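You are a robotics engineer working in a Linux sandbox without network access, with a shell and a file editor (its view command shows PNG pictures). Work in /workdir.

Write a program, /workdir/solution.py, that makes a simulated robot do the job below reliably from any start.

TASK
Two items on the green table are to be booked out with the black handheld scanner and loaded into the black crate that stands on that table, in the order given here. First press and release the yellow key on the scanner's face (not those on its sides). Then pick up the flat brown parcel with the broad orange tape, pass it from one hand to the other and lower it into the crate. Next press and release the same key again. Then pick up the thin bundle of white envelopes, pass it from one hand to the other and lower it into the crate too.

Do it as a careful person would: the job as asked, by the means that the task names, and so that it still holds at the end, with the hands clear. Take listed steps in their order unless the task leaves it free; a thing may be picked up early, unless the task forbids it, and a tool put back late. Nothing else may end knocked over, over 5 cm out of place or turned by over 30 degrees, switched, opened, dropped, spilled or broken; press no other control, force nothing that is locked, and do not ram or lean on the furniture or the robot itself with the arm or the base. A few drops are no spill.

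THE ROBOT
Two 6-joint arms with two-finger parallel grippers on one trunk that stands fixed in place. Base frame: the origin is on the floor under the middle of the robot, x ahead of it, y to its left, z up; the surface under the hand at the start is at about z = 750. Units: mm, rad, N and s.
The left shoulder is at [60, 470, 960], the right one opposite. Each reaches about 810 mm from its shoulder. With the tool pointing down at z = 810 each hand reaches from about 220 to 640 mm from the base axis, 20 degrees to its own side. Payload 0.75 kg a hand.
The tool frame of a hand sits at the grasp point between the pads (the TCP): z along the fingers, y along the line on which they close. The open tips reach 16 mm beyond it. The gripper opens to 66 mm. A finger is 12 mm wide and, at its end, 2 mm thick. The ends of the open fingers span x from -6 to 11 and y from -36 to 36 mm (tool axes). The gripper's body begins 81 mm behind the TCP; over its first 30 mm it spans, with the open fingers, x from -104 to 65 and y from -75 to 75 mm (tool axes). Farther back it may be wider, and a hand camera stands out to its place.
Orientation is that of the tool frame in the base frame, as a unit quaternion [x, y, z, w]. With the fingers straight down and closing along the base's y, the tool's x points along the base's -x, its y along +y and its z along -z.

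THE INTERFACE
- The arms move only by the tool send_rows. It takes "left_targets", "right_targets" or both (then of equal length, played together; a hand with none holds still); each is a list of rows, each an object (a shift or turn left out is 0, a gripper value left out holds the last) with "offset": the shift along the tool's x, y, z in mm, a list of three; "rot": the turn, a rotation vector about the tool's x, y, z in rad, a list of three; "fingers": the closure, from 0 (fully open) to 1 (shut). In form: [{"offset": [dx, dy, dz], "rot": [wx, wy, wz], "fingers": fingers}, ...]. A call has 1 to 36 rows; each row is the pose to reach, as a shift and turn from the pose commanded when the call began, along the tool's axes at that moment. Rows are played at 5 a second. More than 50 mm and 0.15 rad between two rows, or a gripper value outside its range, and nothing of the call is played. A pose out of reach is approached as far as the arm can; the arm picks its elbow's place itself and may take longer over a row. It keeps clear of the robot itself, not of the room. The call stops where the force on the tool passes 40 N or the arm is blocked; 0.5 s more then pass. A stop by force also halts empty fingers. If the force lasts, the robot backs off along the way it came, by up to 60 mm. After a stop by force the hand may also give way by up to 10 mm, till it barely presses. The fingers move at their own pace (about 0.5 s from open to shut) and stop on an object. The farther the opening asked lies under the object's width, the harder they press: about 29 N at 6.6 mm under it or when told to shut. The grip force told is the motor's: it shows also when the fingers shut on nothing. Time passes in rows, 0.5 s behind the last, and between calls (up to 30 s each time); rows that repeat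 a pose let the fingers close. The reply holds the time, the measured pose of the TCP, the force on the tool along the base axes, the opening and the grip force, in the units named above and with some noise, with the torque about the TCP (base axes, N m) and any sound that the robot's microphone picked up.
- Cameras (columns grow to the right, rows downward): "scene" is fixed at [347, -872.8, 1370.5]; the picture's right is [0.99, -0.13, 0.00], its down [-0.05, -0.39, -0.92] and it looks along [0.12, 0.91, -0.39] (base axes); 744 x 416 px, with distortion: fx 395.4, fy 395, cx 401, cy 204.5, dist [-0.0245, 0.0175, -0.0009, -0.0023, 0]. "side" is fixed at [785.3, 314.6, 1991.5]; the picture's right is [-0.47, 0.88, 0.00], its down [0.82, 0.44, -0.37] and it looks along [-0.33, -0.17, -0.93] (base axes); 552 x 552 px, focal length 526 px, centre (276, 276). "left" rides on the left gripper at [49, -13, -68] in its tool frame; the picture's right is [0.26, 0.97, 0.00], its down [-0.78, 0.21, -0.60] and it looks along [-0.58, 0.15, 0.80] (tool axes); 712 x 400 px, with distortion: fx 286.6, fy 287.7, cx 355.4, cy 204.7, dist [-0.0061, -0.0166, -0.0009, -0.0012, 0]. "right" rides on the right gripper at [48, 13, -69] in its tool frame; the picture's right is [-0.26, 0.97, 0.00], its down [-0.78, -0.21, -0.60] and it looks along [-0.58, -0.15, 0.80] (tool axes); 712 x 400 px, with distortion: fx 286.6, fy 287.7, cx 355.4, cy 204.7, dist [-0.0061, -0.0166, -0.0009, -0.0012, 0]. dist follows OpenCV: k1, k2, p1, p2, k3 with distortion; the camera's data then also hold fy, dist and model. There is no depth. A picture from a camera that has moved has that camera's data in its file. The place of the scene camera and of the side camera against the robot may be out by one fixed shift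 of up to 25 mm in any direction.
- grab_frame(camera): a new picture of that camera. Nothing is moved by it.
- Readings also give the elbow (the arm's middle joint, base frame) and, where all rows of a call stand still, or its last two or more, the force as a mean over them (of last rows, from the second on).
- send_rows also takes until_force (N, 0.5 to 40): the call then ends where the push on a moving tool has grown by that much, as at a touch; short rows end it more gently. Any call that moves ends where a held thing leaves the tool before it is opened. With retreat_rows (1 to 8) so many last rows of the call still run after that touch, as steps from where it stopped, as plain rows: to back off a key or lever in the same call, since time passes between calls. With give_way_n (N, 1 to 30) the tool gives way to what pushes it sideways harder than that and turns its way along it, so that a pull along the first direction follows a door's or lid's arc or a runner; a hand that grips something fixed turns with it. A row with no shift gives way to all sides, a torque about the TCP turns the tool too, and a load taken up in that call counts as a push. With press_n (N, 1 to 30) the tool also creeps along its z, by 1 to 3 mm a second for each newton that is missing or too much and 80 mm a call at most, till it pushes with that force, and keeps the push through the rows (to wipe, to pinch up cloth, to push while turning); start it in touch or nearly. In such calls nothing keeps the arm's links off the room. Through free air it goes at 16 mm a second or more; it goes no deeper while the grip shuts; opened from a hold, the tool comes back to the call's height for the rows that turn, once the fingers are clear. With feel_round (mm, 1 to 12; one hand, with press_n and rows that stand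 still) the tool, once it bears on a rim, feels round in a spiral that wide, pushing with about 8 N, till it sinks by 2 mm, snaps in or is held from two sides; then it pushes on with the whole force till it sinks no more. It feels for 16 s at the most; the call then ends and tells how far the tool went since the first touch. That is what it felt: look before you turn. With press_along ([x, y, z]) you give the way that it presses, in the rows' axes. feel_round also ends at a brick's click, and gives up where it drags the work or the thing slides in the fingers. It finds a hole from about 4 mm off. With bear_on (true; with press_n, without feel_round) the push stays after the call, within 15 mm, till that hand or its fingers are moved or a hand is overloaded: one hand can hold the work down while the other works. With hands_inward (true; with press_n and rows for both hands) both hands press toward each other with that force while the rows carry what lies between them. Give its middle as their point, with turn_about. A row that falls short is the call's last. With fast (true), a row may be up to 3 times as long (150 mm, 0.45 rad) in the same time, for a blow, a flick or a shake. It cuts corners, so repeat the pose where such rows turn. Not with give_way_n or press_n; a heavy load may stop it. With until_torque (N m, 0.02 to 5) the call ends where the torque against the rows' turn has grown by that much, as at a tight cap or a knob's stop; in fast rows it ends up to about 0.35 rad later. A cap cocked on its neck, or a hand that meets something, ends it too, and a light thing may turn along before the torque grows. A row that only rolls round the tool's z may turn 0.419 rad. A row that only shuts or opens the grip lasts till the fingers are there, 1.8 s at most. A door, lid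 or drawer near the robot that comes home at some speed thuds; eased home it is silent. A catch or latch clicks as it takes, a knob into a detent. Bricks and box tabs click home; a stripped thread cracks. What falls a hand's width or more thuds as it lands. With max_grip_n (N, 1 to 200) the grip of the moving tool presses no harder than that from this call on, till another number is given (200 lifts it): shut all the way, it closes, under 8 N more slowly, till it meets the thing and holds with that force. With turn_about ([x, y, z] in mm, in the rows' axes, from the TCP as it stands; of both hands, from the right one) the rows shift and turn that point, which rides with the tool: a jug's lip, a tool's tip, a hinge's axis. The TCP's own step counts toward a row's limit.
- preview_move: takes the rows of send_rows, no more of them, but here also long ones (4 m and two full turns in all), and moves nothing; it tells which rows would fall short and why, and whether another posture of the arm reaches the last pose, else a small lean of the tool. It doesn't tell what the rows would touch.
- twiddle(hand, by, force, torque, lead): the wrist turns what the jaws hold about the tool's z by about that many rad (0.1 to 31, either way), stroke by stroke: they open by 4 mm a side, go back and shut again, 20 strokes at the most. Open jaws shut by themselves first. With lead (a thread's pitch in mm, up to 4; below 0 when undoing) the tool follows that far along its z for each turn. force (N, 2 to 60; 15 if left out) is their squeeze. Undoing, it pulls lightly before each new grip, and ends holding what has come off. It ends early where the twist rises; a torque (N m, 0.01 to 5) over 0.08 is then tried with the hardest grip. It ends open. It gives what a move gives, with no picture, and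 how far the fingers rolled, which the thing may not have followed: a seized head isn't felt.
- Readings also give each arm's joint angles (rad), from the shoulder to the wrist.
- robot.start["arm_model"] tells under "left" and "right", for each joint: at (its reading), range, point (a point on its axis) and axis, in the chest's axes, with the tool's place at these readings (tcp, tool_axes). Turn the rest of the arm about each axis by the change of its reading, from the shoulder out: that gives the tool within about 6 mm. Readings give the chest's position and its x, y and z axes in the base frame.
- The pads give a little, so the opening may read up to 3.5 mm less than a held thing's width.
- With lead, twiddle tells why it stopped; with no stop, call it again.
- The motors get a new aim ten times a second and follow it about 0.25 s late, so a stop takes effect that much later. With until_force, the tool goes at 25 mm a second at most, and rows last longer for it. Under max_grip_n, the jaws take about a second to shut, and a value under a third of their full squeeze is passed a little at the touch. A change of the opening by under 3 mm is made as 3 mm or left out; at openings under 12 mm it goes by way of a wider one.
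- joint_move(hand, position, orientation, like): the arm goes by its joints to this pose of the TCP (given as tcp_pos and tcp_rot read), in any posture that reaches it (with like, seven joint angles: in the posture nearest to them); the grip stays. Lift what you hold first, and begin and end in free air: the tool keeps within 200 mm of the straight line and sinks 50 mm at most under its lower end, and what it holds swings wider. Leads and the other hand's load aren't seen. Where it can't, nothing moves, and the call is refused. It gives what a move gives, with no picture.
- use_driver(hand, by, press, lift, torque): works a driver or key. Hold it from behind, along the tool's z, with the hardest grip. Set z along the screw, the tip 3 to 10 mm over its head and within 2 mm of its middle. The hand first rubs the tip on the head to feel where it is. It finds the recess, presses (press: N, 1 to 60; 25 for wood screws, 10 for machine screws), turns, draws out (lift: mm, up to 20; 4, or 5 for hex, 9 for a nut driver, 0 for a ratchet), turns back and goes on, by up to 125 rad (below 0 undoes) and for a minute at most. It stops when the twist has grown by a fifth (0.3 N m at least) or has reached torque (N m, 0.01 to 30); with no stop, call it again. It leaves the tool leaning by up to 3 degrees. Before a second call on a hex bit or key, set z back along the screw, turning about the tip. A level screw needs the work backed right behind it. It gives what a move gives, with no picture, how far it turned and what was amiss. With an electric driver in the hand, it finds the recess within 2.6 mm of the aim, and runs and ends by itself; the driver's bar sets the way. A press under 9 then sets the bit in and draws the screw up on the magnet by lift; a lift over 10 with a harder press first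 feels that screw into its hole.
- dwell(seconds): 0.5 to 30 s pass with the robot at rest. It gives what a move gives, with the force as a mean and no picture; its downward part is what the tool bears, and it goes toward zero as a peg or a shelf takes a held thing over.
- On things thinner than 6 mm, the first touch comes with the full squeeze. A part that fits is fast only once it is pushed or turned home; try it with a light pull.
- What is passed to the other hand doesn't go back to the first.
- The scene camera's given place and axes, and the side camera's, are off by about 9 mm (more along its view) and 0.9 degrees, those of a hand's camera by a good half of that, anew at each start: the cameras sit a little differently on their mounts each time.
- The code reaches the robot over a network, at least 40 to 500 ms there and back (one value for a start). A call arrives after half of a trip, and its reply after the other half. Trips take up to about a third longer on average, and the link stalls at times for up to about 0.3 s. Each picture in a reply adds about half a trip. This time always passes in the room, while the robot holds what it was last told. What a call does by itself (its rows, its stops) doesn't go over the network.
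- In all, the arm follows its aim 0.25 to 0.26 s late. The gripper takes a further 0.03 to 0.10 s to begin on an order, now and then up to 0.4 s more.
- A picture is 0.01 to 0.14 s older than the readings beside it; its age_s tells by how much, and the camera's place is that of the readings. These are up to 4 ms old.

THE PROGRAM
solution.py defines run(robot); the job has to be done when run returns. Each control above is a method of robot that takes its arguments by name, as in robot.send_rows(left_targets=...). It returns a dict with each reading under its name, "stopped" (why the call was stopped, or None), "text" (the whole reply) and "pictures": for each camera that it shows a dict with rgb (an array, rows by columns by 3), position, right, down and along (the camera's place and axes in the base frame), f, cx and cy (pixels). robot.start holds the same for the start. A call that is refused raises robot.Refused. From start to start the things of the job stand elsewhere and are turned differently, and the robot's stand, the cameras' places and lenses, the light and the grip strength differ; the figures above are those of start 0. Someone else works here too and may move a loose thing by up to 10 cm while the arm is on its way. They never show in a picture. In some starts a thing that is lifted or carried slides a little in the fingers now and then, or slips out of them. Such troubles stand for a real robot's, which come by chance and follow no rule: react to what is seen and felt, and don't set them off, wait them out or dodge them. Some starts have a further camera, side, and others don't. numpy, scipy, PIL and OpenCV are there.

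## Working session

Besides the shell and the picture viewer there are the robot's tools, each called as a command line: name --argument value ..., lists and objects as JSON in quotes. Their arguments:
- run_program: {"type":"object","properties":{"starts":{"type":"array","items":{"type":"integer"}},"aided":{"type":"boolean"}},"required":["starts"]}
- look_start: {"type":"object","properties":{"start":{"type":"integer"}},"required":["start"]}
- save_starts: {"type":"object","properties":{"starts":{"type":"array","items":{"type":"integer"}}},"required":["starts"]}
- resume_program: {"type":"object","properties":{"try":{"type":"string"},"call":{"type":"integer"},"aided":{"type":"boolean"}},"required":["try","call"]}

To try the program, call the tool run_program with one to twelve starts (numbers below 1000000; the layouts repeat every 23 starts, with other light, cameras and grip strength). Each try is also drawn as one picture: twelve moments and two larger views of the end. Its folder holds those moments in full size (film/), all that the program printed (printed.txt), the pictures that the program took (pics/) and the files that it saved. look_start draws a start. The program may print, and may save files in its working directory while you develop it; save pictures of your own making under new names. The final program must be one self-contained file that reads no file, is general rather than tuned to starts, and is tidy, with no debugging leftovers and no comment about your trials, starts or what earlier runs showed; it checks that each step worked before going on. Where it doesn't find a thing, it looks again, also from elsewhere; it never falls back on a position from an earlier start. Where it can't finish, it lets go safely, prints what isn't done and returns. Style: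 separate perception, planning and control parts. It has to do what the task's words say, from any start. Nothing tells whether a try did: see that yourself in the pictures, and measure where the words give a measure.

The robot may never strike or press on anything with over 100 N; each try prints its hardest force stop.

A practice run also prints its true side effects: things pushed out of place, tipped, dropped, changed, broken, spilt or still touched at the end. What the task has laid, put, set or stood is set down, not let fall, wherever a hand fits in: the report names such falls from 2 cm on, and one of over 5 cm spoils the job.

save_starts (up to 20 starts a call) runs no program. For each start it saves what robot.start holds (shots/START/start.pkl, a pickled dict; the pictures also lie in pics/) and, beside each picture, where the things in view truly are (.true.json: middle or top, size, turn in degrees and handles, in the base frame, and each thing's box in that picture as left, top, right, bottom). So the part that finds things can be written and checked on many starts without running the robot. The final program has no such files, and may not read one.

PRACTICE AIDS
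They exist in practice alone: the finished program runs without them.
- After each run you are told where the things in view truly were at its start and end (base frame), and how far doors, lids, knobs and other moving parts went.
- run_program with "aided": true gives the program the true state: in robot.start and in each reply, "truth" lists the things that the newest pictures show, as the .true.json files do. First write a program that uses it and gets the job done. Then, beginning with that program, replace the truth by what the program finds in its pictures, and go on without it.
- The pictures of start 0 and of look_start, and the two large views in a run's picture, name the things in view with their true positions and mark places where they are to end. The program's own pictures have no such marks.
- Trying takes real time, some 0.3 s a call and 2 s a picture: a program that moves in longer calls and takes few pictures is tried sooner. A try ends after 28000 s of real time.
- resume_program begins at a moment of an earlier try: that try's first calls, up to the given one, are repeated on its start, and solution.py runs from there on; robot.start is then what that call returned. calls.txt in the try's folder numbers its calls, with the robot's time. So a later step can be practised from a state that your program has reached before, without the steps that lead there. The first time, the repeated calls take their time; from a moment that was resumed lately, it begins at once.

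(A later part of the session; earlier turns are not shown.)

View /tmp/m.png

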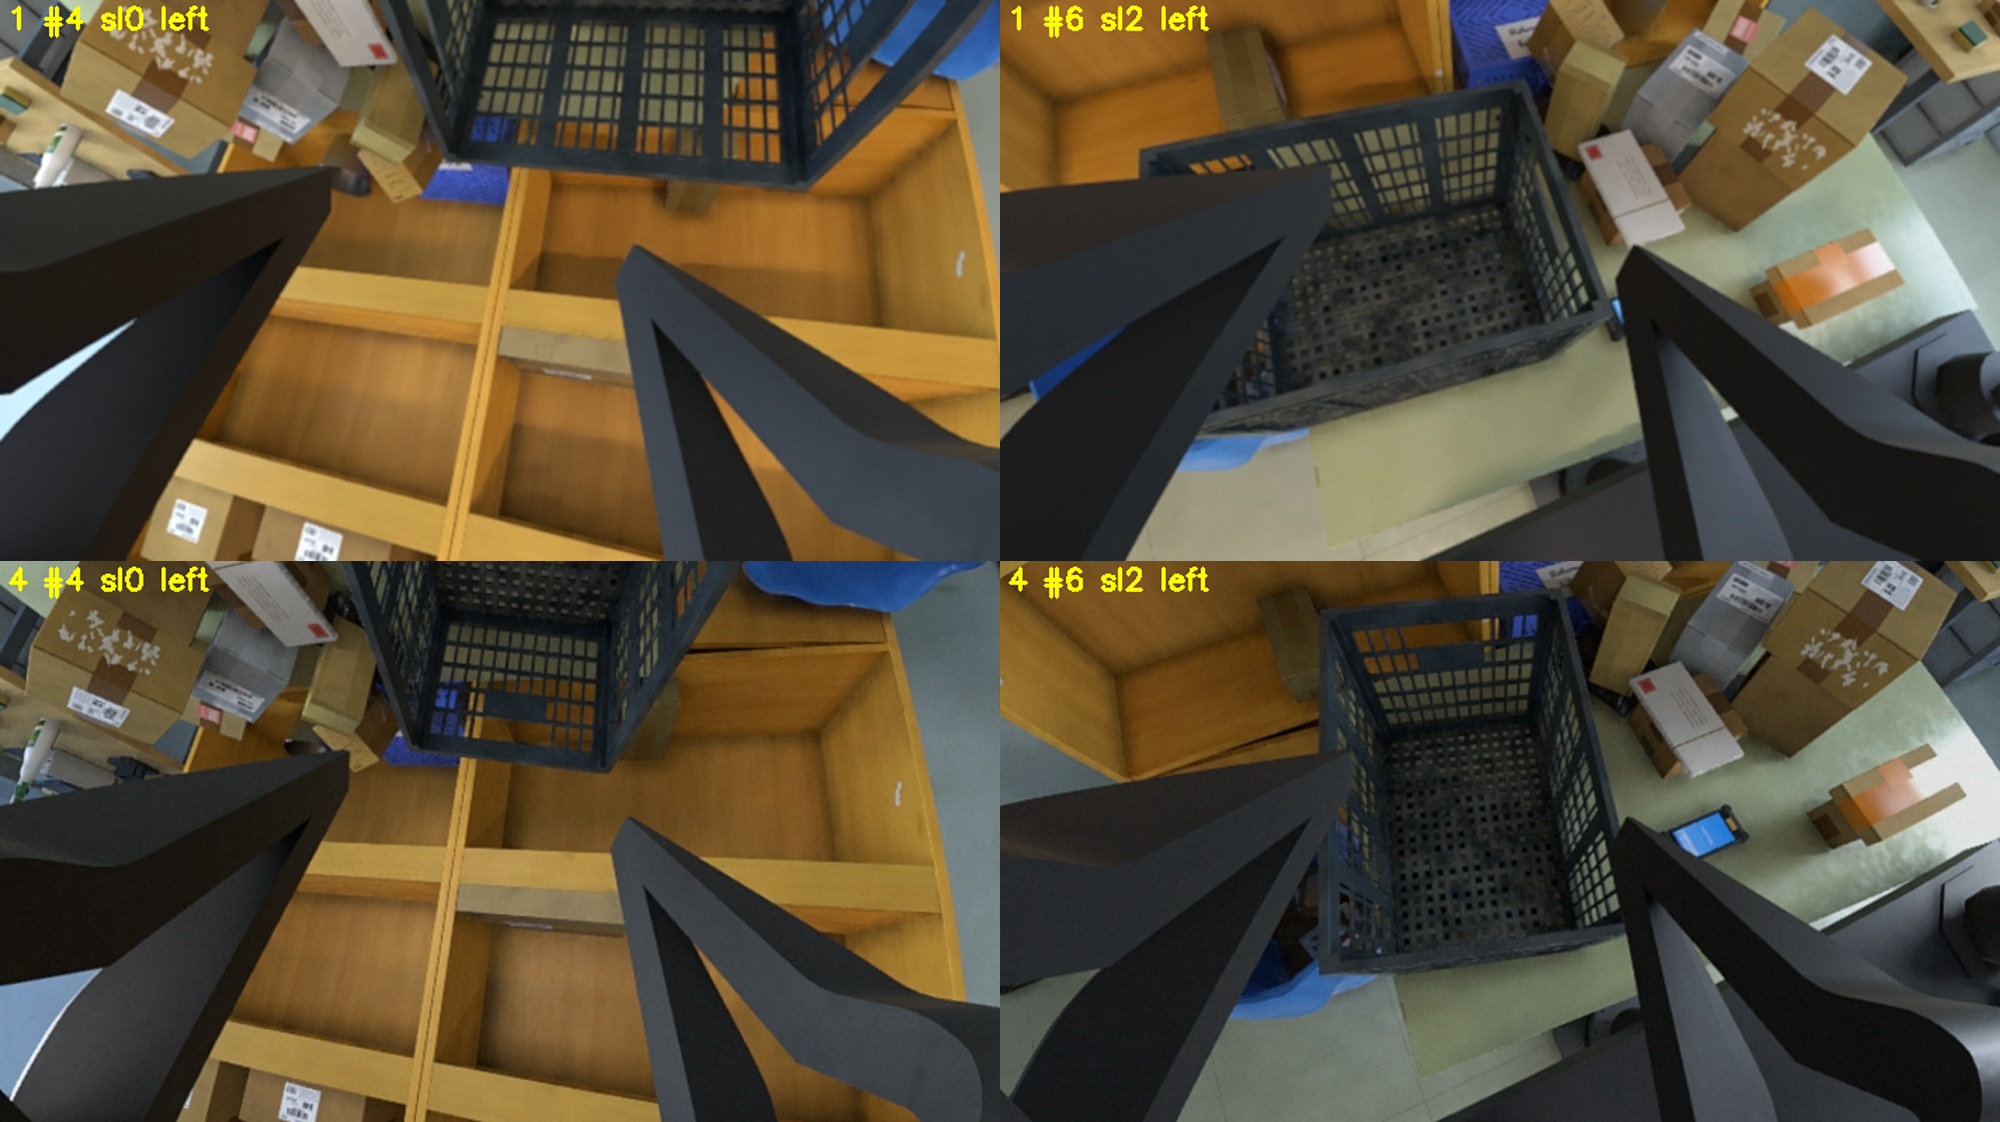

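```bash
cd /workdir/dev; ls -la . src; cat build.sh; cat src/a_geometry.py src/b_kinematics.py
```

```text
.:
total 116
drwxr-xr-x 3 agent agent 4096 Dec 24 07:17 .
drwxr-xr-x 7 agent agent 4096 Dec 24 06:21 ..
-rwxr-xr-x 1 agent agent  104 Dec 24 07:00 build.sh
-rw-r--r-- 1 agent agent 2143 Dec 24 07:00 devlog.py
-rw-r--r-- 1 agent agent  823 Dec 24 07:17 err1.py
-rw-r--r-- 1 agent agent  667 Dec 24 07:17 err2.py
-rw-r--r-- 1 agent agent 2639 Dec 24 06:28 feas.py
-rw-r--r-- 1 agent agent  751 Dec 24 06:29 feas2.py
-rw-r--r-- 1 agent agent 1122 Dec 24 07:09 fing.py
-rw-r--r-- 1 agent agent 1493 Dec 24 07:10 fing2.py
-rw-r--r-- 1 agent agent 1789 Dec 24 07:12 fing3.py
-rw-r--r-- 1 agent agent 1934 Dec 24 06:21 kin.py
-rw-r--r-- 1 agent agent 3860 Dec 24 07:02 mock.py
-rw-r--r-- 1 agent agent  780 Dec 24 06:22 mont.py
-rw-r--r-- 1 agent agent 1089 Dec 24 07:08 ov.py
-rw-r--r-- 1 agent agent 2072 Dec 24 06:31 p1.py
-rw-r--r-- 1 agent agent 1387 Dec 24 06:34 p2.py
-rw-r--r-- 1 agent agent 3037 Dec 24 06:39 p3.py
-rw-r--r-- 1 agent agent  190 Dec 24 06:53 p4.py
-rw-r--r-- 1 agent agent 5573 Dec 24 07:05 p5.py
-rw-r--r-- 1 agent agent 1955 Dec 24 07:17 pdev.py
-rw-r--r-- 1 agent agent 5004 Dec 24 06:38 proto_base.py
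-rw-r--r-- 1 agent agent  700 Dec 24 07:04 showlog.py
drwxr-xr-x 2 agent agent 4096 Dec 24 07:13 src
-rw-r--r-- 1 agent agent 1098 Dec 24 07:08 study.py
-rw-r--r-- 1 agent agent 1220 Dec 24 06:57 tplan.py
-rw-r--r-- 1 agent agent  820 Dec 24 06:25 vis.py

src:
total 56
drwxr-xr-x 2 agent agent 4096 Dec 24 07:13 .
drwxr-xr-x 3 agent agent 4096 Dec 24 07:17 ..
-rw-r--r-- 1 agent agent 3222 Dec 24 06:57 a_geometry.py
-rw-r--r-- 1 agent agent 4643 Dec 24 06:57 b_kinematics.py
-rw-r--r-- 1 agent agent 9619 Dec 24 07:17 c1_fitting.py
-rw-r--r-- 1 agent agent 3596 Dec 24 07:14 c2_things.py
-rw-r--r-- 1 agent agent 9697 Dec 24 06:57 d_planning.py
-rw-r--r-- 1 agent agent 4452 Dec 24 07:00 e_control.py
#!/bin/bash
# build.sh part... -> /workdir/solution.py
cd /workdir/dev; cat "$@" > /workdir/solution.py
"""Books a parcel and a bundle of envelopes out with a scanner and loads them into a crate.

The right hand presses the key and picks each item up by its overhanging end. The left hand
takes it by the other end, sets its foot on the crate's floor and guides it over.
Lengths are in mm and angles in rad, in the robot's base frame unless noted.
"""
from dataclasses import dataclass, field, replace

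import cv2
import numpy as np
from scipy.spatial.transform import Rotation

# ======================================================================================
# Geometry
# ======================================================================================

UP = np.array([0.0, 0.0, 1.0])
TABLE_Z = 750.0


class Trouble(Exception):
    """A step did not work and cannot be put right."""


def unit(v):
    v = np.asarray(v, float)
    return v / np.linalg.norm(v, axis=-1, keepdims=True)


def turn(axis, angle):
    """Rotation matrices about the x (0), y (1) or z (2) axis, for one angle or an array."""
    angle = np.asarray(angle, float)
    i, j = (axis + 1) % 3, (axis + 2) % 3
    m = np.zeros(angle.shape + (3, 3))
    m[..., axis, axis] = 1.0
    m[..., i, i] = m[..., j, j] = np.cos(angle)
    m[..., j, i] = np.sin(angle)
    m[..., i, j] = -m[..., j, i]
    return m


def from_rotvec(v):
    return Rotation.from_rotvec(v).as_matrix()


def to_rotvec(m):
    return Rotation.from_matrix(m).as_rotvec()


def heading(azimuth):
    return np.stack([np.cos(azimuth), np.sin(azimuth), np.zeros_like(azimuth, float)], -1)


def azimuth_of(v):
    return float(np.arctan2(v[1], v[0]))


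def tool_axes(z, y):
    """The orientation with the fingers along z that closes as nearly as it can along y."""
    z = unit(z)
    x = unit(np.cross(y, z))
    return np.stack([x, np.cross(z, x), z], -1)


def flat_hand(azimuth, dip, upper=1.0):
    """Jaws one above the other, pointing along azimuth and dip below the horizontal.

    upper is the sign of the tool's y on the side of the upper finger."""
    dip = np.asarray(dip, float)[..., None]
    return tool_axes(heading(azimuth) * np.cos(dip) - UP * np.sin(dip), upper * UP)


def hanging_hand(azimuth=0.0):
    """Fingers straight down, the hand's camera looking out along azimuth."""
    return turn(2, azimuth) @ np.diag([-1.0, 1.0, -1.0])


@dataclass
class Box:
    """A cuboid: its middle, its axes (as columns) and its size along them."""
    centre: np.ndarray
    axes: np.ndarray
    size: np.ndarray

    def world(self, points):
        return self.centre + np.asarray(points, float) @ self.axes.T

    def local(self, points):
        return (np.asarray(points, float) - self.centre) @ self.axes

    def distance(self, points):
        """Signed distance of points from the surface, negative inside."""
        out = np.abs(self.local(points)) - self.size / 2
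        return np.linalg.norm(np.maximum(out, 0), axis=-1) + np.minimum(out.max(-1), 0)

    @property
    def yaw(self):
        return azimuth_of(self.axes[:, 0])

    @property
    def top(self):
        return self.centre[2] + np.abs(self.axes[2]) @ self.size / 2


def level_box(centre, yaw, size):
    return Box(np.array(centre, float), turn(2, yaw), np.array(size, float))


# ======================================================================================
# The arms: kinematics and shape
# ======================================================================================

SHOULDER = {"left": np.array([60.0, 470.0, 960.0]), "right": np.array([60.0, -470.0, 960.0])}
MIRROR = {"left": -1.0, "right": 1.0}
UPPER_ARM = np.array([59.55, 0.0, 300.0])
FOREARM = 300.0
HAND = 199.7
JOINT_MIN = np.array([-3.054, -1.815, 0.035, -3.054, -1.832, -3.054])
JOINT_MAX = np.array([3.054, 1.221, 3.106, 3.054, 2.199, 3.054])
OPENING = 66.0
TIP = 16.0

# Balls (x, y, z, radius in tool axes) that cover wrist, motor, rail, cameras and open fingers.
HAND_BALLS = np.array([
    [0, 0, -200, 33], [0, 0, -165, 33], [0, 0, -130, 33],
    [0, -42, -92, 30], [0, 0, -92, 30], [0, 42, -92, 30],
    [-80, 0, -122, 30], [-45, 0, -120, 22], [50, 0, -74, 20],
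    [0, -48, -55, 20], [0, 48, -55, 20], [0, -41, -22, 13], [0, 41, -22, 13],
    [2, -35, 10, 7], [2, 35, 10, 7]], float)
FOREARM_RADIUS = 26.0


def links(side, q):
    """Elbow, wrist, TCP and the frames of the six links, for joint angles of shape (..., 6)."""
    q = np.asarray(q, float)
    m = MIRROR[side]
    frames = [turn(2, m * q[..., 0])]
    for k, (axis, sign) in enumerate(((1, 1), (1, 1), (2, m), (1, 1), (2, m)), start=1):
        frames.append(frames[-1] @ turn(axis, sign * q[..., k]))
    elbow = SHOULDER[side] + frames[1] @ UPPER_ARM
    wrist = elbow + FOREARM * frames[2][..., 2]
    return elbow, wrist, wrist + HAND * frames[5][..., 2], frames


def forward(side, q):
    _, _, tcp, frames = links(side, q)
    return tcp, frames[5]


def inverse(side, tcp, axes, bend=1.0):
    """Joint angles with the elbow up and the wrist bent to the given sign; NaN out of reach."""
    m = MIRROR[side]
    w = tcp - HAND * axes[..., 2] - SHOULDER[side]
    upper = np.linalg.norm(UPPER_ARM)
    lean = np.arctan2(UPPER_ARM[0], UPPER_ARM[2])
    cos_fold = ((w * w).sum(-1) - upper ** 2 - FOREARM ** 2) / (2 * upper * FOREARM)
    fold = np.arccos(np.where(np.abs(cos_fold) < 1, cos_fold, np.nan))
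    waist = np.arctan2(w[..., 1], w[..., 0])
    rise = np.arctan2(np.hypot(w[..., 0], w[..., 1]), w[..., 2])
    shoulder = rise - lean - np.arctan2(FOREARM * np.sin(fold), upper + FOREARM * np.cos(fold))
    rest = np.swapaxes(turn(2, waist) @ turn(1, shoulder + fold + lean), -1, -2) @ axes
    q = np.stack([m * waist, shoulder, fold + lean,
                  m * np.arctan2(bend * rest[..., 1, 2], bend * rest[..., 0, 2]),
                  bend * np.arccos(np.clip(rest[..., 2, 2], -1, 1)),
                  m * np.arctan2(bend * rest[..., 2, 1], -bend * rest[..., 2, 0])], -1)
    return np.where((joint_room(q) > 0)[..., None], q, np.nan)


def joint_room(q):
    """How far the joint nearest to an end of its range is from it."""
    return np.minimum(q - JOINT_MIN, JOINT_MAX - q).min(-1)


def nearest_posture(side, tcp, axes, like):
    """The joint angles for a pose that are nearest to like, or None."""
    options = [q for q in (inverse(side, tcp, axes, bend) for bend in (1.0, -1.0))
               if not np.isnan(q[0])]
    return min(options, key=lambda q: np.abs(q - like).sum(), default=None)


def arm_balls(side, q, load=None):
    """Centres (..., n, 3) and radii (n) of balls that cover forearm, hand and load."""
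    elbow, wrist, tcp, frames = links(side, q)
    tool = HAND_BALLS if load is None else np.vstack([HAND_BALLS, load])
    share = np.linspace(0.0, 0.92, 13)[:, None]
    forearm = elbow[..., None, :] * (1 - share) + wrist[..., None, :] * share
    hand = tcp[..., None, :] + tool[:, :3] @ np.swapaxes(frames[5], -1, -2)
    return (np.concatenate([forearm, hand], -2),
            np.concatenate([np.full(len(share), FOREARM_RADIUS), tool[:, 3]]))


def gravity_torque(side, q):
    """The torque (N m) that the arm's own weight puts on each joint."""
    elbow, wrist, tcp, frames = links(side, q)
    m = MIRROR[side]
    along = frames[2][:, 2]
    masses = [(0.79, SHOULDER[side] + frames[1] @ [20, 0, 226], 1), (0.32, elbow + 106 * along, 2),
              (0.41, elbow + 251 * along, 3), (0.115, wrist + 47 * frames[5][:, 2], 4),
              (0.6, tcp + frames[5] @ [-15, 0, -95], 5)]
    joints = [(m * UP, SHOULDER[side]), (frames[0][:, 1], SHOULDER[side]), (frames[0][:, 1], elbow),
              (m * along, elbow), (frames[3][:, 1], wrist), (m * frames[5][:, 2], wrist)]
    return np.array([sum(axis @ np.cross(place - origin, -9.81e-3 * mass * UP)
                         for mass, place, link in masses if link >= joint)
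                     for joint, (axis, origin) in enumerate(joints)])
```

```bash
cd /workdir/dev; cat src/c1_fitting.py src/c2_things.py
```

```text
# ======================================================================================
# Perception: pictures, and fitting edge models to them
# ======================================================================================

# A channel is a weighting of red, green and blue.
WARM, BLUE, GREY = np.array([[1.0, 0, -1], [0, 0, 1], [1 / 3, 1 / 3, 1 / 3]], np.float32)
FULL_STEP = 0.35


@dataclass
class View:
    """A picture and its camera. light is the smoothed picture, NaN where fingers hide the room."""
    rgb: np.ndarray
    light: np.ndarray
    position: np.ndarray
    axes: np.ndarray
    matrix: np.ndarray
    distortion: np.ndarray

    @classmethod
    def of(cls, picture):
        matrix = [[picture["f"], 0, picture["cx"]], [0, picture.get("fy", picture["f"]), picture["cy"]], [0, 0, 1]]
        light = cv2.GaussianBlur(picture["rgb"].astype(np.float32), (0, 0), 0.9) + 10
        return cls(picture["rgb"], light, np.array(picture["position"], float),
                   np.column_stack([picture["right"], picture["down"], picture["along"]]),
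                   np.array(matrix, float), np.array(picture.get("dist", np.zeros(5)), float))

    def project(self, points):
        """Pixels of points; NaN for those behind the camera or far to its side."""
        local = (points - self.position) @ self.axes
        depth = local[..., 2]
        depth = np.where(1.7 * depth > np.hypot(local[..., 0], local[..., 1]), depth, np.nan)
        x, y = local[..., 0] / depth, local[..., 1] / depth
        k1, k2, p1, p2, k3 = self.distortion
        r = x * x + y * y
        gain = 1 + r * (k1 + r * (k2 + r * k3))
        flat = np.stack([x * gain + 2 * p1 * x * y + p2 * (r + 2 * x * x),
                         y * gain + 2 * p2 * x * y + p1 * (r + 2 * y * y)], -1)
        return flat * self.matrix.diagonal()[:2] + self.matrix[:2, 2]

    def ray(self, pixel):
        flat = cv2.undistortPoints(np.array([[pixel]], float), self.matrix, self.distortion)
        return self.axes @ np.append(flat, 1.0)

    def sample(self, pixels):
        """Colours at pixels (n, m, 2); NaN where the room is not seen."""
        pixels = np.nan_to_num(pixels, nan=-9.0).astype(np.float32)
        return cv2.remap(self.light, pixels, None, cv2.INTER_LINEAR, borderValue=(np.nan,) * 3)


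@dataclass
class Outline:
    """Points on a thing's edges, in its own axes, across which a channel steps up by rising.

    Each stands for the stretch along. It shows while its front face is turned to the camera and
    its back face is not."""
    points: np.ndarray
    along: np.ndarray
    rising: np.ndarray
    front: np.ndarray
    back: np.ndarray
    channel: np.ndarray

    def __add__(self, other):
        return Outline(*(np.concatenate([a, b]) for a, b in zip(vars(self).values(), vars(other).values())))

    def part(self, keep):
        return Outline(*(values[keep] for values in vars(self).values()))


def edge(a, b, rising, front, channel, spacing, back=(0, 0, 0)):
    a, b = np.array(a, float), np.array(b, float)
    count = max(2, round(np.linalg.norm(b - a) / spacing))
    points = a + (np.arange(count)[:, None] + 0.5) / count * (b - a)
    vectors = (np.tile(np.array(v, float), (count, 1)) for v in ((b - a) / count, rising, front, back, channel))
    return Outline(points, *vectors)


def joined(outlines):
    first, *others = outlines
    return sum(others, first)


def patch(centre, half_x, half_y, channel, spacing, sign=1):
    """The border of an upward rectangle in which the channel is higher (sign 1) or lower."""
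    x, y = np.array([half_x, 0, 0.0]), np.array([0, half_y, 0.0])
    return joined(edge(centre + out - along, centre + out + along, -sign * unit(out), UP, channel, spacing)
                  for out, along in ((x, y), (-x, y), (y, x), (-y, x)))


def silhouette(size, channel, spacing, sign=1):
    """The border, from whatever side, of a box in which the channel is higher (sign 1) or lower."""
    faces = np.vstack([np.eye(3), -np.eye(3)])
    half = np.asarray(size, float) / 2
    return joined(edge((front + back - np.cross(front, back)) * half, (front + back + np.cross(front, back)) * half,
                       -sign * back, front, channel, spacing, back)
                  for front in faces for back in faces if front @ back == 0)


def moved_poses(centre, axes, changes):
    """Poses (n) that are shifted and turned by changes (n, 6) along and about the base axes."""
    return centre + changes[:, :3], from_rotvec(changes[:, 3:]) @ axes


def trace(view, outline, centres, axes):
    """For n poses: the outline's pixels (NaN where it is turned away), the directions in the
    picture in which the channel rises, and the length in pixels that each point stands for."""
    turned = np.swapaxes(axes, -1, -2)
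    points = centres[:, None] + outline.points @ turned
    sight = (view.position - points) @ axes
    shows = ((sight * outline.front).sum(-1) > 0) & ((sight * outline.back).sum(-1) <= 0)
    pixels = np.where(shows[..., None], view.project(points), np.nan)
    along = view.project(points + outline.along @ turned) - pixels
    length = np.linalg.norm(along, axis=-1)
    side = np.sign((sight * np.cross(outline.along, outline.rising)).sum(-1))
    return pixels, along[..., ::-1] * [1, -1] * (side / length)[..., None], np.minimum(length, 12)


def match(view, outline, centres, axes, reach):
    """For n poses: how well the picture steps across the outline, within reach pixels of it."""
    pixels, normal, length = trace(view, outline, centres, axes)
    high, low = view.sample(pixels + reach * normal), view.sample(pixels - reach * normal)
    step = (2 * (high - low) / (high + low) * outline.channel).sum(-1)
    seen = np.nansum(length * np.isfinite(step), -1)
    return np.nansum(length * np.clip(step / FULL_STEP, -0.5, 1), -1) / (seen + 40)


def nearest_steps(view, outline, centre, axes, reach):
    """The outline's pixels and normals at one pose, how far along each normal a step lies, how
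    full that is, and how much of the outline is in sight there."""
    (pixels,), (normal,), (length,) = trace(view, outline, centre[None], axes[None])
    offsets = np.arange(-reach - 4, reach + 5.0)
    profile = view.sample(pixels + offsets[:, None, None] * normal)
    slope = 2 * (profile[4:-2] - profile[2:-4]) / (profile[6:] + profile[:-6])
    slope = np.nan_to_num((slope * outline.channel).sum(-1))
    before, here, after = slope[:-2], slope[1:-1], slope[2:]
    peaks = np.where((here >= before) & (here > after), here, 0)
    offsets = offsets[4:-4, None]
    best = (np.minimum(peaks, FULL_STEP) * (1 - 0.5 * np.abs(offsets) / reach)).argmax(0), np.arange(len(pixels))
    bend = np.minimum(before[best] - 2 * here[best] + after[best], -1e-6)
    distance = offsets[best[0], 0] + np.clip((before[best] - after[best]) / (2 * bend), -0.5, 0.5)
    fullness = np.clip(peaks[best] / (0.4 * FULL_STEP) - 0.25, 0, 1)
    in_sight = np.isfinite(profile[reach + 1:reach + 8]).all((0, 2))
    return pixels, normal, distance, fullness, np.where(in_sight, length, 0)


@dataclass
class Fit:
    """A fitted pose, the share of the outline in sight that lies on steps, and the length in
    pixels that is in sight."""
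    centre: np.ndarray
    axes: np.ndarray
    support: float
    seen: float


def snap(view, outline, centre, axes, prior, spread):
    """Draws a pose onto the nearest steps by robust Gauss-Newton, held to prior by spread."""
    nudges = np.diag([0.3, 0.3, 0.3, 0.003, 0.003, 0.003])
    for reach in (8, 8, 6, 5, 4, 3, 3, 3):
        pixels, normal, distance, fullness, length = nearest_steps(view, outline, centre, axes, reach)
        nudged = trace(view, outline, *moved_poses(centre, axes, nudges))[0]
        slopes = np.nan_to_num(((nudged - pixels) * normal).sum(-1).T / nudges.diagonal())
        off_prior = np.concatenate([centre - prior.centre, to_rotvec(axes @ prior.axes.T)])
        change = np.zeros(6)
        for _ in range(4):
            weight = 0.03 * fullness * length / (1 + ((distance - slopes @ change) / (0.35 * reach)) ** 2)
            change = np.linalg.solve(slopes.T @ (weight[:, None] * slopes) + np.diag(spread ** -2.0),
                                     slopes.T @ (weight * distance) - off_prior / spread ** 2)
        (centre,), (axes,) = moved_poses(centre, axes, change[None])
    _, _, distance, fullness, length = nearest_steps(view, outline, centre, axes, 3)
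    return Fit(centre, axes, (fullness * (np.abs(distance) < 2)) @ length / (length.sum() + 1), length.sum())


def fit_near(view, outline, prior, spread, tries=2):
    """Fits the outline near the pose of prior, which is unsure by spread (3 shifts, 3 turns):
    a cross-entropy search, ever sharper, and then snapping."""
    spread = np.asarray(spread, float)
    sparse = outline.part(slice(None, None, 2))
    random = np.random.default_rng(0)
    fits = []
    for _ in range(tries):
        mean, covariance = np.zeros(6), np.eye(6)
        for count, reach in ((600, 12), (250, 10), (250, 8), (200, 6), (200, 4)):
            draws = random.multivariate_normal(mean, covariance, count)
            score = match(view, sparse, *moved_poses(prior.centre, prior.axes, draws * spread), reach)
            elite = draws[np.argsort(0.004 * (draws ** 2).sum(1) - score)[:20]]
            mean, covariance = elite[:8].mean(0), 0.2 * covariance + np.cov(elite.T)
        (centre,), (axes,) = moved_poses(prior.centre, prior.axes, elite[:1] * spread)
        fits.append(snap(view, outline, centre, axes, prior, spread))
    return max(fits, key=lambda fit: fit.support ** 2 * fit.seen)


# ======================================================================================
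# Perception: the hand's cameras and the things of the job
# ======================================================================================

def finger_rim(side, width, sign):
    """Four points, in tool axes, round the tip of one finger as its hand's camera sees it."""
    lower = -4.2 if sign == MIRROR[side] else -8.3
    rim = np.array([[16.0, 10, -14], [8.7, 0, TIP], [-1.5, 0, TIP], [lower, 0, -14]])
    return (rim + [0, width / 2, 0]) * [1, sign, 1]


class HandCamera:
    """A hand's camera. Where the open fingertips show tells how it sits on its mount."""

    def __init__(self, side):
        self.side = side
        self.shift = np.zeros(3)
        self.backdrops = []
        self.fingers = joined(edge(a, b, UP, (1, 0, -1), GREY, 2.0)
                              for rim in (finger_rim(side, OPENING, sign) for sign in (1, -1))
                              for a, b in zip(rim, rim[1:]))

    def calibrate(self, view, tcp, axes):
        """Fits the fingers in the mean of the pictures so far, where the room is blurred out."""
        self.backdrops.append(view.light.copy())
        mean = replace(view, light=np.mean(self.backdrops, 0),
                       position=(view.position - tcp) @ axes, axes=axes.T @ view.axes)
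        fit = fit_near(mean, self.fingers, Box(np.zeros(3), np.eye(3), None), [4.5] * 3 + [0.001] * 3, tries=3)
        if fit.support > 0.55:
            self.shift = -fit.centre

    def view(self, picture, tcp, axes, width):
        view = View.of(picture)
        if width > OPENING - 2 and len(self.backdrops) < 8:
            self.calibrate(view, tcp, axes)
        view.position = view.position + axes @ self.shift
        hidden = np.zeros(view.rgb.shape[:2], np.uint8)
        for sign in (1, -1):
            rim = view.project(tcp + finger_rim(self.side, width, sign) @ axes.T)
            rim[[0, 3]] = rim[[1, 2]] + 1500 * unit(rim[[0, 3]] - rim[[1, 2]])
            cv2.fillPoly(hidden, [np.round(rim).astype(np.int32)], 1)
        view.light[cv2.dilate(hidden, np.ones((9, 9), np.uint8)) > 0] = np.nan
        return view


@dataclass
class Thing:
    """What is known of a thing's looks: x runs along its length and z out of its upper face."""
    name: str
    size: np.ndarray
    outline: Outline
    mark: np.ndarray = field(default_factory=lambda: np.zeros(3))
    mark_hues: tuple = (0, 360)


def parcel_model():
    size, tape = np.array([204.0, 108.0, 31.0]), 26.0
    x, _, z = size / 2
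    edges = [silhouette(size, WARM, 7)]
    for end in (1, -1):
        for y in (tape, -tape):
            inward = (0, -np.sign(y), 0)
            edges.append(edge((end * tape, y, z), (end * x, y, z), inward, UP, WARM, 5))
            edges.append(edge((end * x, y, z), (end * x, y, -z), inward, (end, 0, 0), WARM, 4))
    return Thing("the parcel", size, joined(edges), np.array([0, 0, z]), (12, 45))


def bundle_model():
    size = np.array([221.0, 111.0, 14.0])
    stamp = np.array([87.5, 32.5, 7.0])
    outline = silhouette(size, BLUE, 7) + patch(stamp, 13, 12.5, WARM, 4)
    return Thing("the envelopes", size, outline, stamp, (-20, 14))


def scanner_model():
    """Its origin is the middle of the yellow key's top."""
    screen = np.array([62.0, 0.0, -1.2])
    outline = patch(screen, 52, 30, WARM, 5, sign=-1) + patch(np.zeros(3), 6, 12, WARM, 3)
    return Thing("the scanner", np.array([160.0, 80.0, 21.0]), outline, screen, (190, 235))


PARCEL, BUNDLE, SCANNER = parcel_model(), bundle_model(), scanner_model()
```

```bash
cd /workdir/dev; cat src/d_planning.py src/e_control.py
```

```text
# ======================================================================================
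# Planning
# ======================================================================================

CRATE_WALL = 14.0
CRATE_FLOOR = 6.0
RIM_MARGIN = 24.0
ROUTE_MARGIN = 40.0
LEAST_BEND = 0.35


def crate_walls(crate):
    length, width, height = crate.size
    walls = []
    for sign in (-1, 1):
        walls.append(Box(crate.world([sign * (length - CRATE_WALL) / 2, 0, 0]), crate.axes,
                         np.array([CRATE_WALL, width, height])))
        walls.append(Box(crate.world([0, sign * (width - CRATE_WALL) / 2, 0]), crate.axes,
                         np.array([length, CRATE_WALL, height])))
    return walls


def crate_floor(crate):
    return crate.centre[2] - crate.size[2] / 2 + CRATE_FLOOR


def room_in_crate(crate, points):
    """How far points are inside the crate's walls, seen from above."""
    return (crate.size[:2] / 2 - CRATE_WALL - np.abs(crate.local(points)[..., :2])).min(-1)


def load_balls(size, depth):
    """Balls, in tool axes, that cover an item which is held depth deep by one end."""
    length, width, thickness = size
    radius = thickness / 2 + 3
    return np.array([[x, 0.0, z, radius]
                     for x in np.linspace(-1, 1, 3) * (width / 2 - thickness / 2 + 3)
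                     for z in np.linspace(30, length - depth - thickness / 2 + 3, 5)])


def clearance(side, q, obstacles, load=None):
    """The least gap between the arm, with its load, and the obstacles; -99 for no posture."""
    centres, radii = arm_balls(side, q, load)
    gap = np.min([box.distance(centres) for box in obstacles], 0) - radii
    return np.nan_to_num(gap.min(-1), nan=-99.0)


def joint_path(corners, step=0.1):
    """Postures at most step apart along straight joint-space legs, without the first corner."""
    path = []
    for a, b in zip(corners, corners[1:]):
        count = max(1, int(np.ceil(np.abs(b - a).max() / step)))
        path += list(np.linspace(a, b, count + 1)[1:])
    return path


def straight_path(side, q, tcp, axes, step=25.0):
    """Postures that take the tool from posture q straight to a pose, or None."""
    start, start_axes = forward(side, q)
    shift, swing = tcp - start, to_rotvec(start_axes.T @ axes)
    count = int(max(1, np.ceil(np.linalg.norm(shift) / step), np.ceil(np.linalg.norm(swing) / 0.1)))
    path = []
    for share in np.linspace(0, 1, count + 1)[1:]:
        ahead = nearest_posture(side, start + share * shift, start_axes @ from_rotvec(share * swing), q)
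        if ahead is None or np.abs(ahead - q).max() > 0.6:
            return None
        path.append(ahead)
        q = ahead
    return path


def plan_route(side, corners, obstacles, load=None):
    """Bends a joint-space route, ends fixed, away from the obstacles by a cross-entropy search.

    Returns its corners and its least clearance."""
    corners = np.array(corners)
    share = np.linspace(0, 1, 15)[1:, None]

    def postures(routes):
        legs = routes[:, :-1, None] * (1 - share) + routes[:, 1:, None] * share
        return legs.reshape(len(routes), -1, 6)

    def cost(routes):
        q = postures(routes)
        tight = np.maximum(ROUTE_MARGIN - clearance(side, q, obstacles, load), 0)
        cramped = np.maximum(0.1 - joint_room(q), 0) + np.maximum(LEAST_BEND - q[..., 4], 0)
        length = (np.diff(routes, axis=1) ** 2).sum((1, 2))
        return (tight ** 3).sum(1) / 100 + 3000 * cramped.sum(1) + 20 * length

    random = np.random.default_rng(0)
    mean, spread = corners[1:-1], np.tile([0.12, 0.12, 0.15, 0.3, 0.25, 0.3], (len(corners) - 2, 1))
    best = corners
    for _ in range(12):
        routes = np.tile(best, (60, 1, 1))
        routes[1:, 1:-1] = mean + spread * random.standard_normal(routes[1:, 1:-1].shape)
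        elite = routes[np.argsort(cost(routes))[:10]]
        best, mean = elite[0], elite[:, 1:-1].mean(0)
        spread = 0.5 * spread + 0.5 * elite[:, 1:-1].std(0)
    return list(best), clearance(side, np.array(joint_path(best, 0.03)), obstacles, load).min()


@dataclass
class SetDown:
    """How the left hand sets an item's foot on the crate's floor and guides it over."""
    route: list
    touch: tuple
    finish: tuple
    clear: tuple
    resting: Box


def set_down_poses(foot, azimuth, height, size, depth, upper):
    """The poses at which the foot touches and at which the lower fingertip, height above the
    floor, lets go of the other end."""
    length, _, thickness = size
    ahead = heading(azimuth)
    slope = np.arcsin(height / length)
    first = flat_hand(azimuth, np.radians(55), upper)
    last = flat_hand(azimuth, slope + np.radians(48), upper)
    touch = foot - (length - depth) * first[..., 2] + upper * thickness / 2 * first[..., 1]
    tip = foot - (length * np.cos(slope) + 12) * ahead + height * UP
    return (touch, first), (tip - TIP * last[..., 2] + upper * OPENING / 2 * last[..., 1], last)


def set_down_options(crate, size, depth, contents):
    """Ways to set an item down, best first: (foot, azimuth, height of letting go, upper)."""
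    length, width, thickness = size
    walls = crate_walls(crate)
    half = crate.size[:2] / 2
    grid = np.stack(np.meshgrid(np.arange(-half[0], half[0], 16.0), np.arange(-half[1], half[1], 16.0),
                                np.radians(np.arange(0, 360, 10.0))), -1).reshape(-1, 3)
    foot = crate.world(grid * [1, 1, 0])
    foot[:, 2] = crate_floor(crate)
    azimuth = grid[:, 2] + crate.yaw
    ahead, across = heading(azimuth), heading(azimuth + np.pi / 2)
    room = np.min([room_in_crate(crate, foot + a * ahead + b * across)
                   for a in (thickness, -length) for b in (-width / 2, width / 2)], 0)
    support = np.zeros(len(foot))
    for other in contents:
        gaps = np.array([other.distance((foot + b * across) * [1, 1, 0] + other.centre[2] * UP)
                         for b in np.linspace(-1, 1, 5) * width / 2])
        inside = np.min(other.size[:2] / 2 - np.abs(other.local(foot)[:, :2]), -1)
        support = np.where(inside > 30, other.top - crate_floor(crate), support)
        room = np.where((inside > 30) | (gaps.min(0) > 30), room, -1)
    keep = room > 22
    foot, azimuth, room, support = foot[keep], azimuth[keep], room[keep], support[keep]
    foot[:, 2] += support
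    options = []
    for upper in (-1.0, 1.0):
        touch, _ = set_down_poses(foot, azimuth, 50.0, size, depth, upper)
        gap = posture_quality(inverse("left", *touch), walls)
        waiting = np.flatnonzero(gap > RIM_MARGIN)
        for height in np.arange(12.0, 0.8 * length, 12.0):
            _, finish = set_down_poses(foot[waiting], azimuth[waiting], height, size, depth, upper)
            q = inverse("left", *finish)
            least = np.minimum(gap[waiting], posture_quality(q, walls))
            done = least > RIM_MARGIN
            if contents:
                done &= clearance("left", q, contents) > 8
            for k, g in zip(waiting[done], least[done]):
                penalty = (height - 2 * min(g, 45) - 0.5 * min(room[k], 50) + support[k]
                           + (25 if upper > 0 else 0))
                options.append((penalty, foot[k], azimuth[k], height, upper))
            waiting = waiting[~done]
    return [option[1:] for option in sorted(options, key=lambda option: option[0])]


def posture_quality(q, obstacles):
    """The left arm's clearance, or -99 where a joint is near its end or the wrist is straight."""
    good = (joint_room(q) > 0.12) & (q[..., 4] > LEAST_BEND + 0.1) & (q[..., 2] > 0.6)
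    return np.where(good, clearance("left", q, obstacles), -99.0)


def over_crate(crate, like):
    """A posture of the left arm, wrist high, that points into the crate and is rolled like like."""
    wrist = SHOULDER["left"] + 310 * heading(-like[0]) + 450 * UP
    aim = unit(crate.centre + crate.size[2] / 2 * UP - wrist)
    axes = tool_axes(aim, forward("left", like)[1][:, 1])
    q = inverse("left", wrist + HAND * aim, axes)
    return q if np.abs(q - like).max() < 2 else np.array([like[0], 0.0, 1.0, 0.0, 1.6, like[5]])


def plan_set_down(start, crate, size, depth, contents, outside):
    """The best way of setting the item down to which a clear route leads from posture start."""
    obstacles = crate_walls(crate) + outside
    load = load_balls(size, depth)
    tried = []
    for foot, azimuth, height, upper in set_down_options(crate, size, depth, contents):
        if any(u == upper and np.cos(a - azimuth) > 0.95 and np.linalg.norm(f - foot) < 50
               for f, a, u in tried):
            continue
        tried.append((foot, azimuth, upper))
        if len(tried) > 12:
            break
        touch, finish = set_down_poses(foot, azimuth, height, size, depth, upper)
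        clear = (finish[0] + 45 * UP - 20 * finish[1][:, 2], finish[1])
        above = inverse("left", touch[0] + 45 * UP, touch[1])
        guide = straight_path("left", inverse("left", *touch), *finish)
        leave = guide and straight_path("left", guide[-1], *clear)
        if (np.isnan(above[0]) or not leave
                or clearance("left", np.array(guide + leave), obstacles).min() < RIM_MARGIN - 5):
            continue
        entry = over_crate(crate, above)
        raised = np.concatenate([[start[0]], entry[1:3], (2 * start[3:] + entry[3:]) / 3])
        route, gap = plan_route("left", [start, raised, entry, above], obstacles, load)
        if gap > RIM_MARGIN - 4:
            resting = level_box(foot - size[0] / 2 * heading(azimuth) + size[2] / 2 * UP, azimuth, size)
            return SetDown(route, touch, finish, clear, resting)
    raise Trouble("there is no clear way into the crate")


# ======================================================================================
# Control
# ======================================================================================

# A joint comes to rest off its aim: it sags under its load, and friction holds it short.
SAG_PER_TORQUE = np.array([0.0, 3.2, 1.8, 0.0, 0.0, 0.0]) / 1000
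STICKING = np.array([4.0, 6.0, 6.0, 3.0, 5.0, 6.0]) / 1000
STICKING_PER_TORQUE = np.array([0.0, 2.2, 1.2, 6.0, 3.0, 0.0]) / 1000
ROW_SHIFT, ROW_TURN, ROWS_PER_CALL = 45.0, 0.135, 36


class Rig:
    """The link to the robot, with its newest readings."""

    def __init__(self, robot):
        self.robot = robot
        self.readings = robot.start
        self.left, self.right = Arm(self, "left"), Arm(self, "right")

    def call(self, control, **arguments):
        self.readings = getattr(self.robot, control)(**arguments)
        return self.readings

    def picture(self, camera):
        return self.robot.grab_frame(camera=camera)["pictures"][camera]


class Arm:
    """One arm, led through joint postures with its sag and friction allowed for."""

    def __init__(self, rig, side):
        self.rig, self.side = rig, side
        self.aim = self.q

    def reading(self, name):
        return self.rig.readings[f"{self.side}_{name}"]

    @property
    def q(self):
        return np.delete(self.reading("joint angles"), 2)

    @property
    def pose(self):
        return forward(self.side, self.q)

    @property
    def width(self):
        return self.reading("width")

    def aims(self, path):
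        """The aims under which the joints pass through the postures of path."""
        before, lag, aims = self.q, self.q - self.aim, []
        for q in path:
            torque = gravity_torque(self.side, q)
            sticking = STICKING + STICKING_PER_TORQUE * np.abs(torque)
            lag = np.where(np.abs(q - before) > 7e-4,
                           SAG_PER_TORQUE * torque - np.sign(q - before) * sticking, lag)
            aims.append(np.clip(q - lag, JOINT_MIN + 0.01, JOINT_MAX - 0.01))
            before = q
        return aims

    def swing(self, q):
        """Goes to a posture by the joints, through free air."""
        aim, = self.aims([q])
        tcp, axes = forward(self.side, aim)
        self.rig.call("joint_move", hand=self.side, position=tcp.tolist(),
                      orientation=Rotation.from_matrix(axes).as_quat().tolist(),
                      like=np.insert(aim, 2, 0.0).tolist())
        self.aim = aim

    def follow(self, path, fingers=None, **guards):
        """Passes through the postures of path. Returns why it was stopped, or None."""
        aims, heard = [self.aim], []
        for aim in self.aims(path):
            (a, a_axes), (b, b_axes) = forward(self.side, aims[-1]), forward(self.side, aim)
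            count = 1 + int(max(np.linalg.norm(b - a) / ROW_SHIFT,
                                np.linalg.norm(to_rotvec(a_axes.T @ b_axes)) / ROW_TURN))
            aims += list(np.linspace(aims[-1], aim, count + 1)[1:])
        for first in range(1, len(aims), ROWS_PER_CALL):
            part = np.array(aims[first - 1:first + ROWS_PER_CALL])
            tcp, axes = forward(self.side, part)
            rows = [{"offset": ((p - tcp[0]) @ axes[0]).tolist(), "rot": to_rotvec(axes[0].T @ r).tolist()}
                    for p, r in zip(tcp[1:], axes[1:])]
            if fingers is not None:
                rows[0]["fingers"] = fingers
            stopped = self.rig.call("send_rows", **{f"{self.side}_targets": rows}, **guards)["stopped"]
            if stopped:
                passed = np.array([part[0]] + joint_path(part, 0.003))
                gaps = np.linalg.norm(forward(self.side, passed)[0] - self.pose[0], axis=-1)
                self.aim = passed[gaps.argmin()]
                return stopped
            self.aim = part[-1]
        return None

    def line(self, tcp, axes=None, step=25.0, **options):
        """Takes the tool straight to a pose. Returns why it was stopped, or None."""
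        path = straight_path(self.side, self.q, np.asarray(tcp, float),
                             self.pose[1] if axes is None else axes, step)
        if path is None:
            raise Trouble(f"the {self.side} hand cannot reach {np.round(tcp)}")
        return self.follow(path, **options)

    def set_fingers(self, closure):
        self.rig.call("send_rows", **{f"{self.side}_targets": [{"fingers": closure}] * 2})
```

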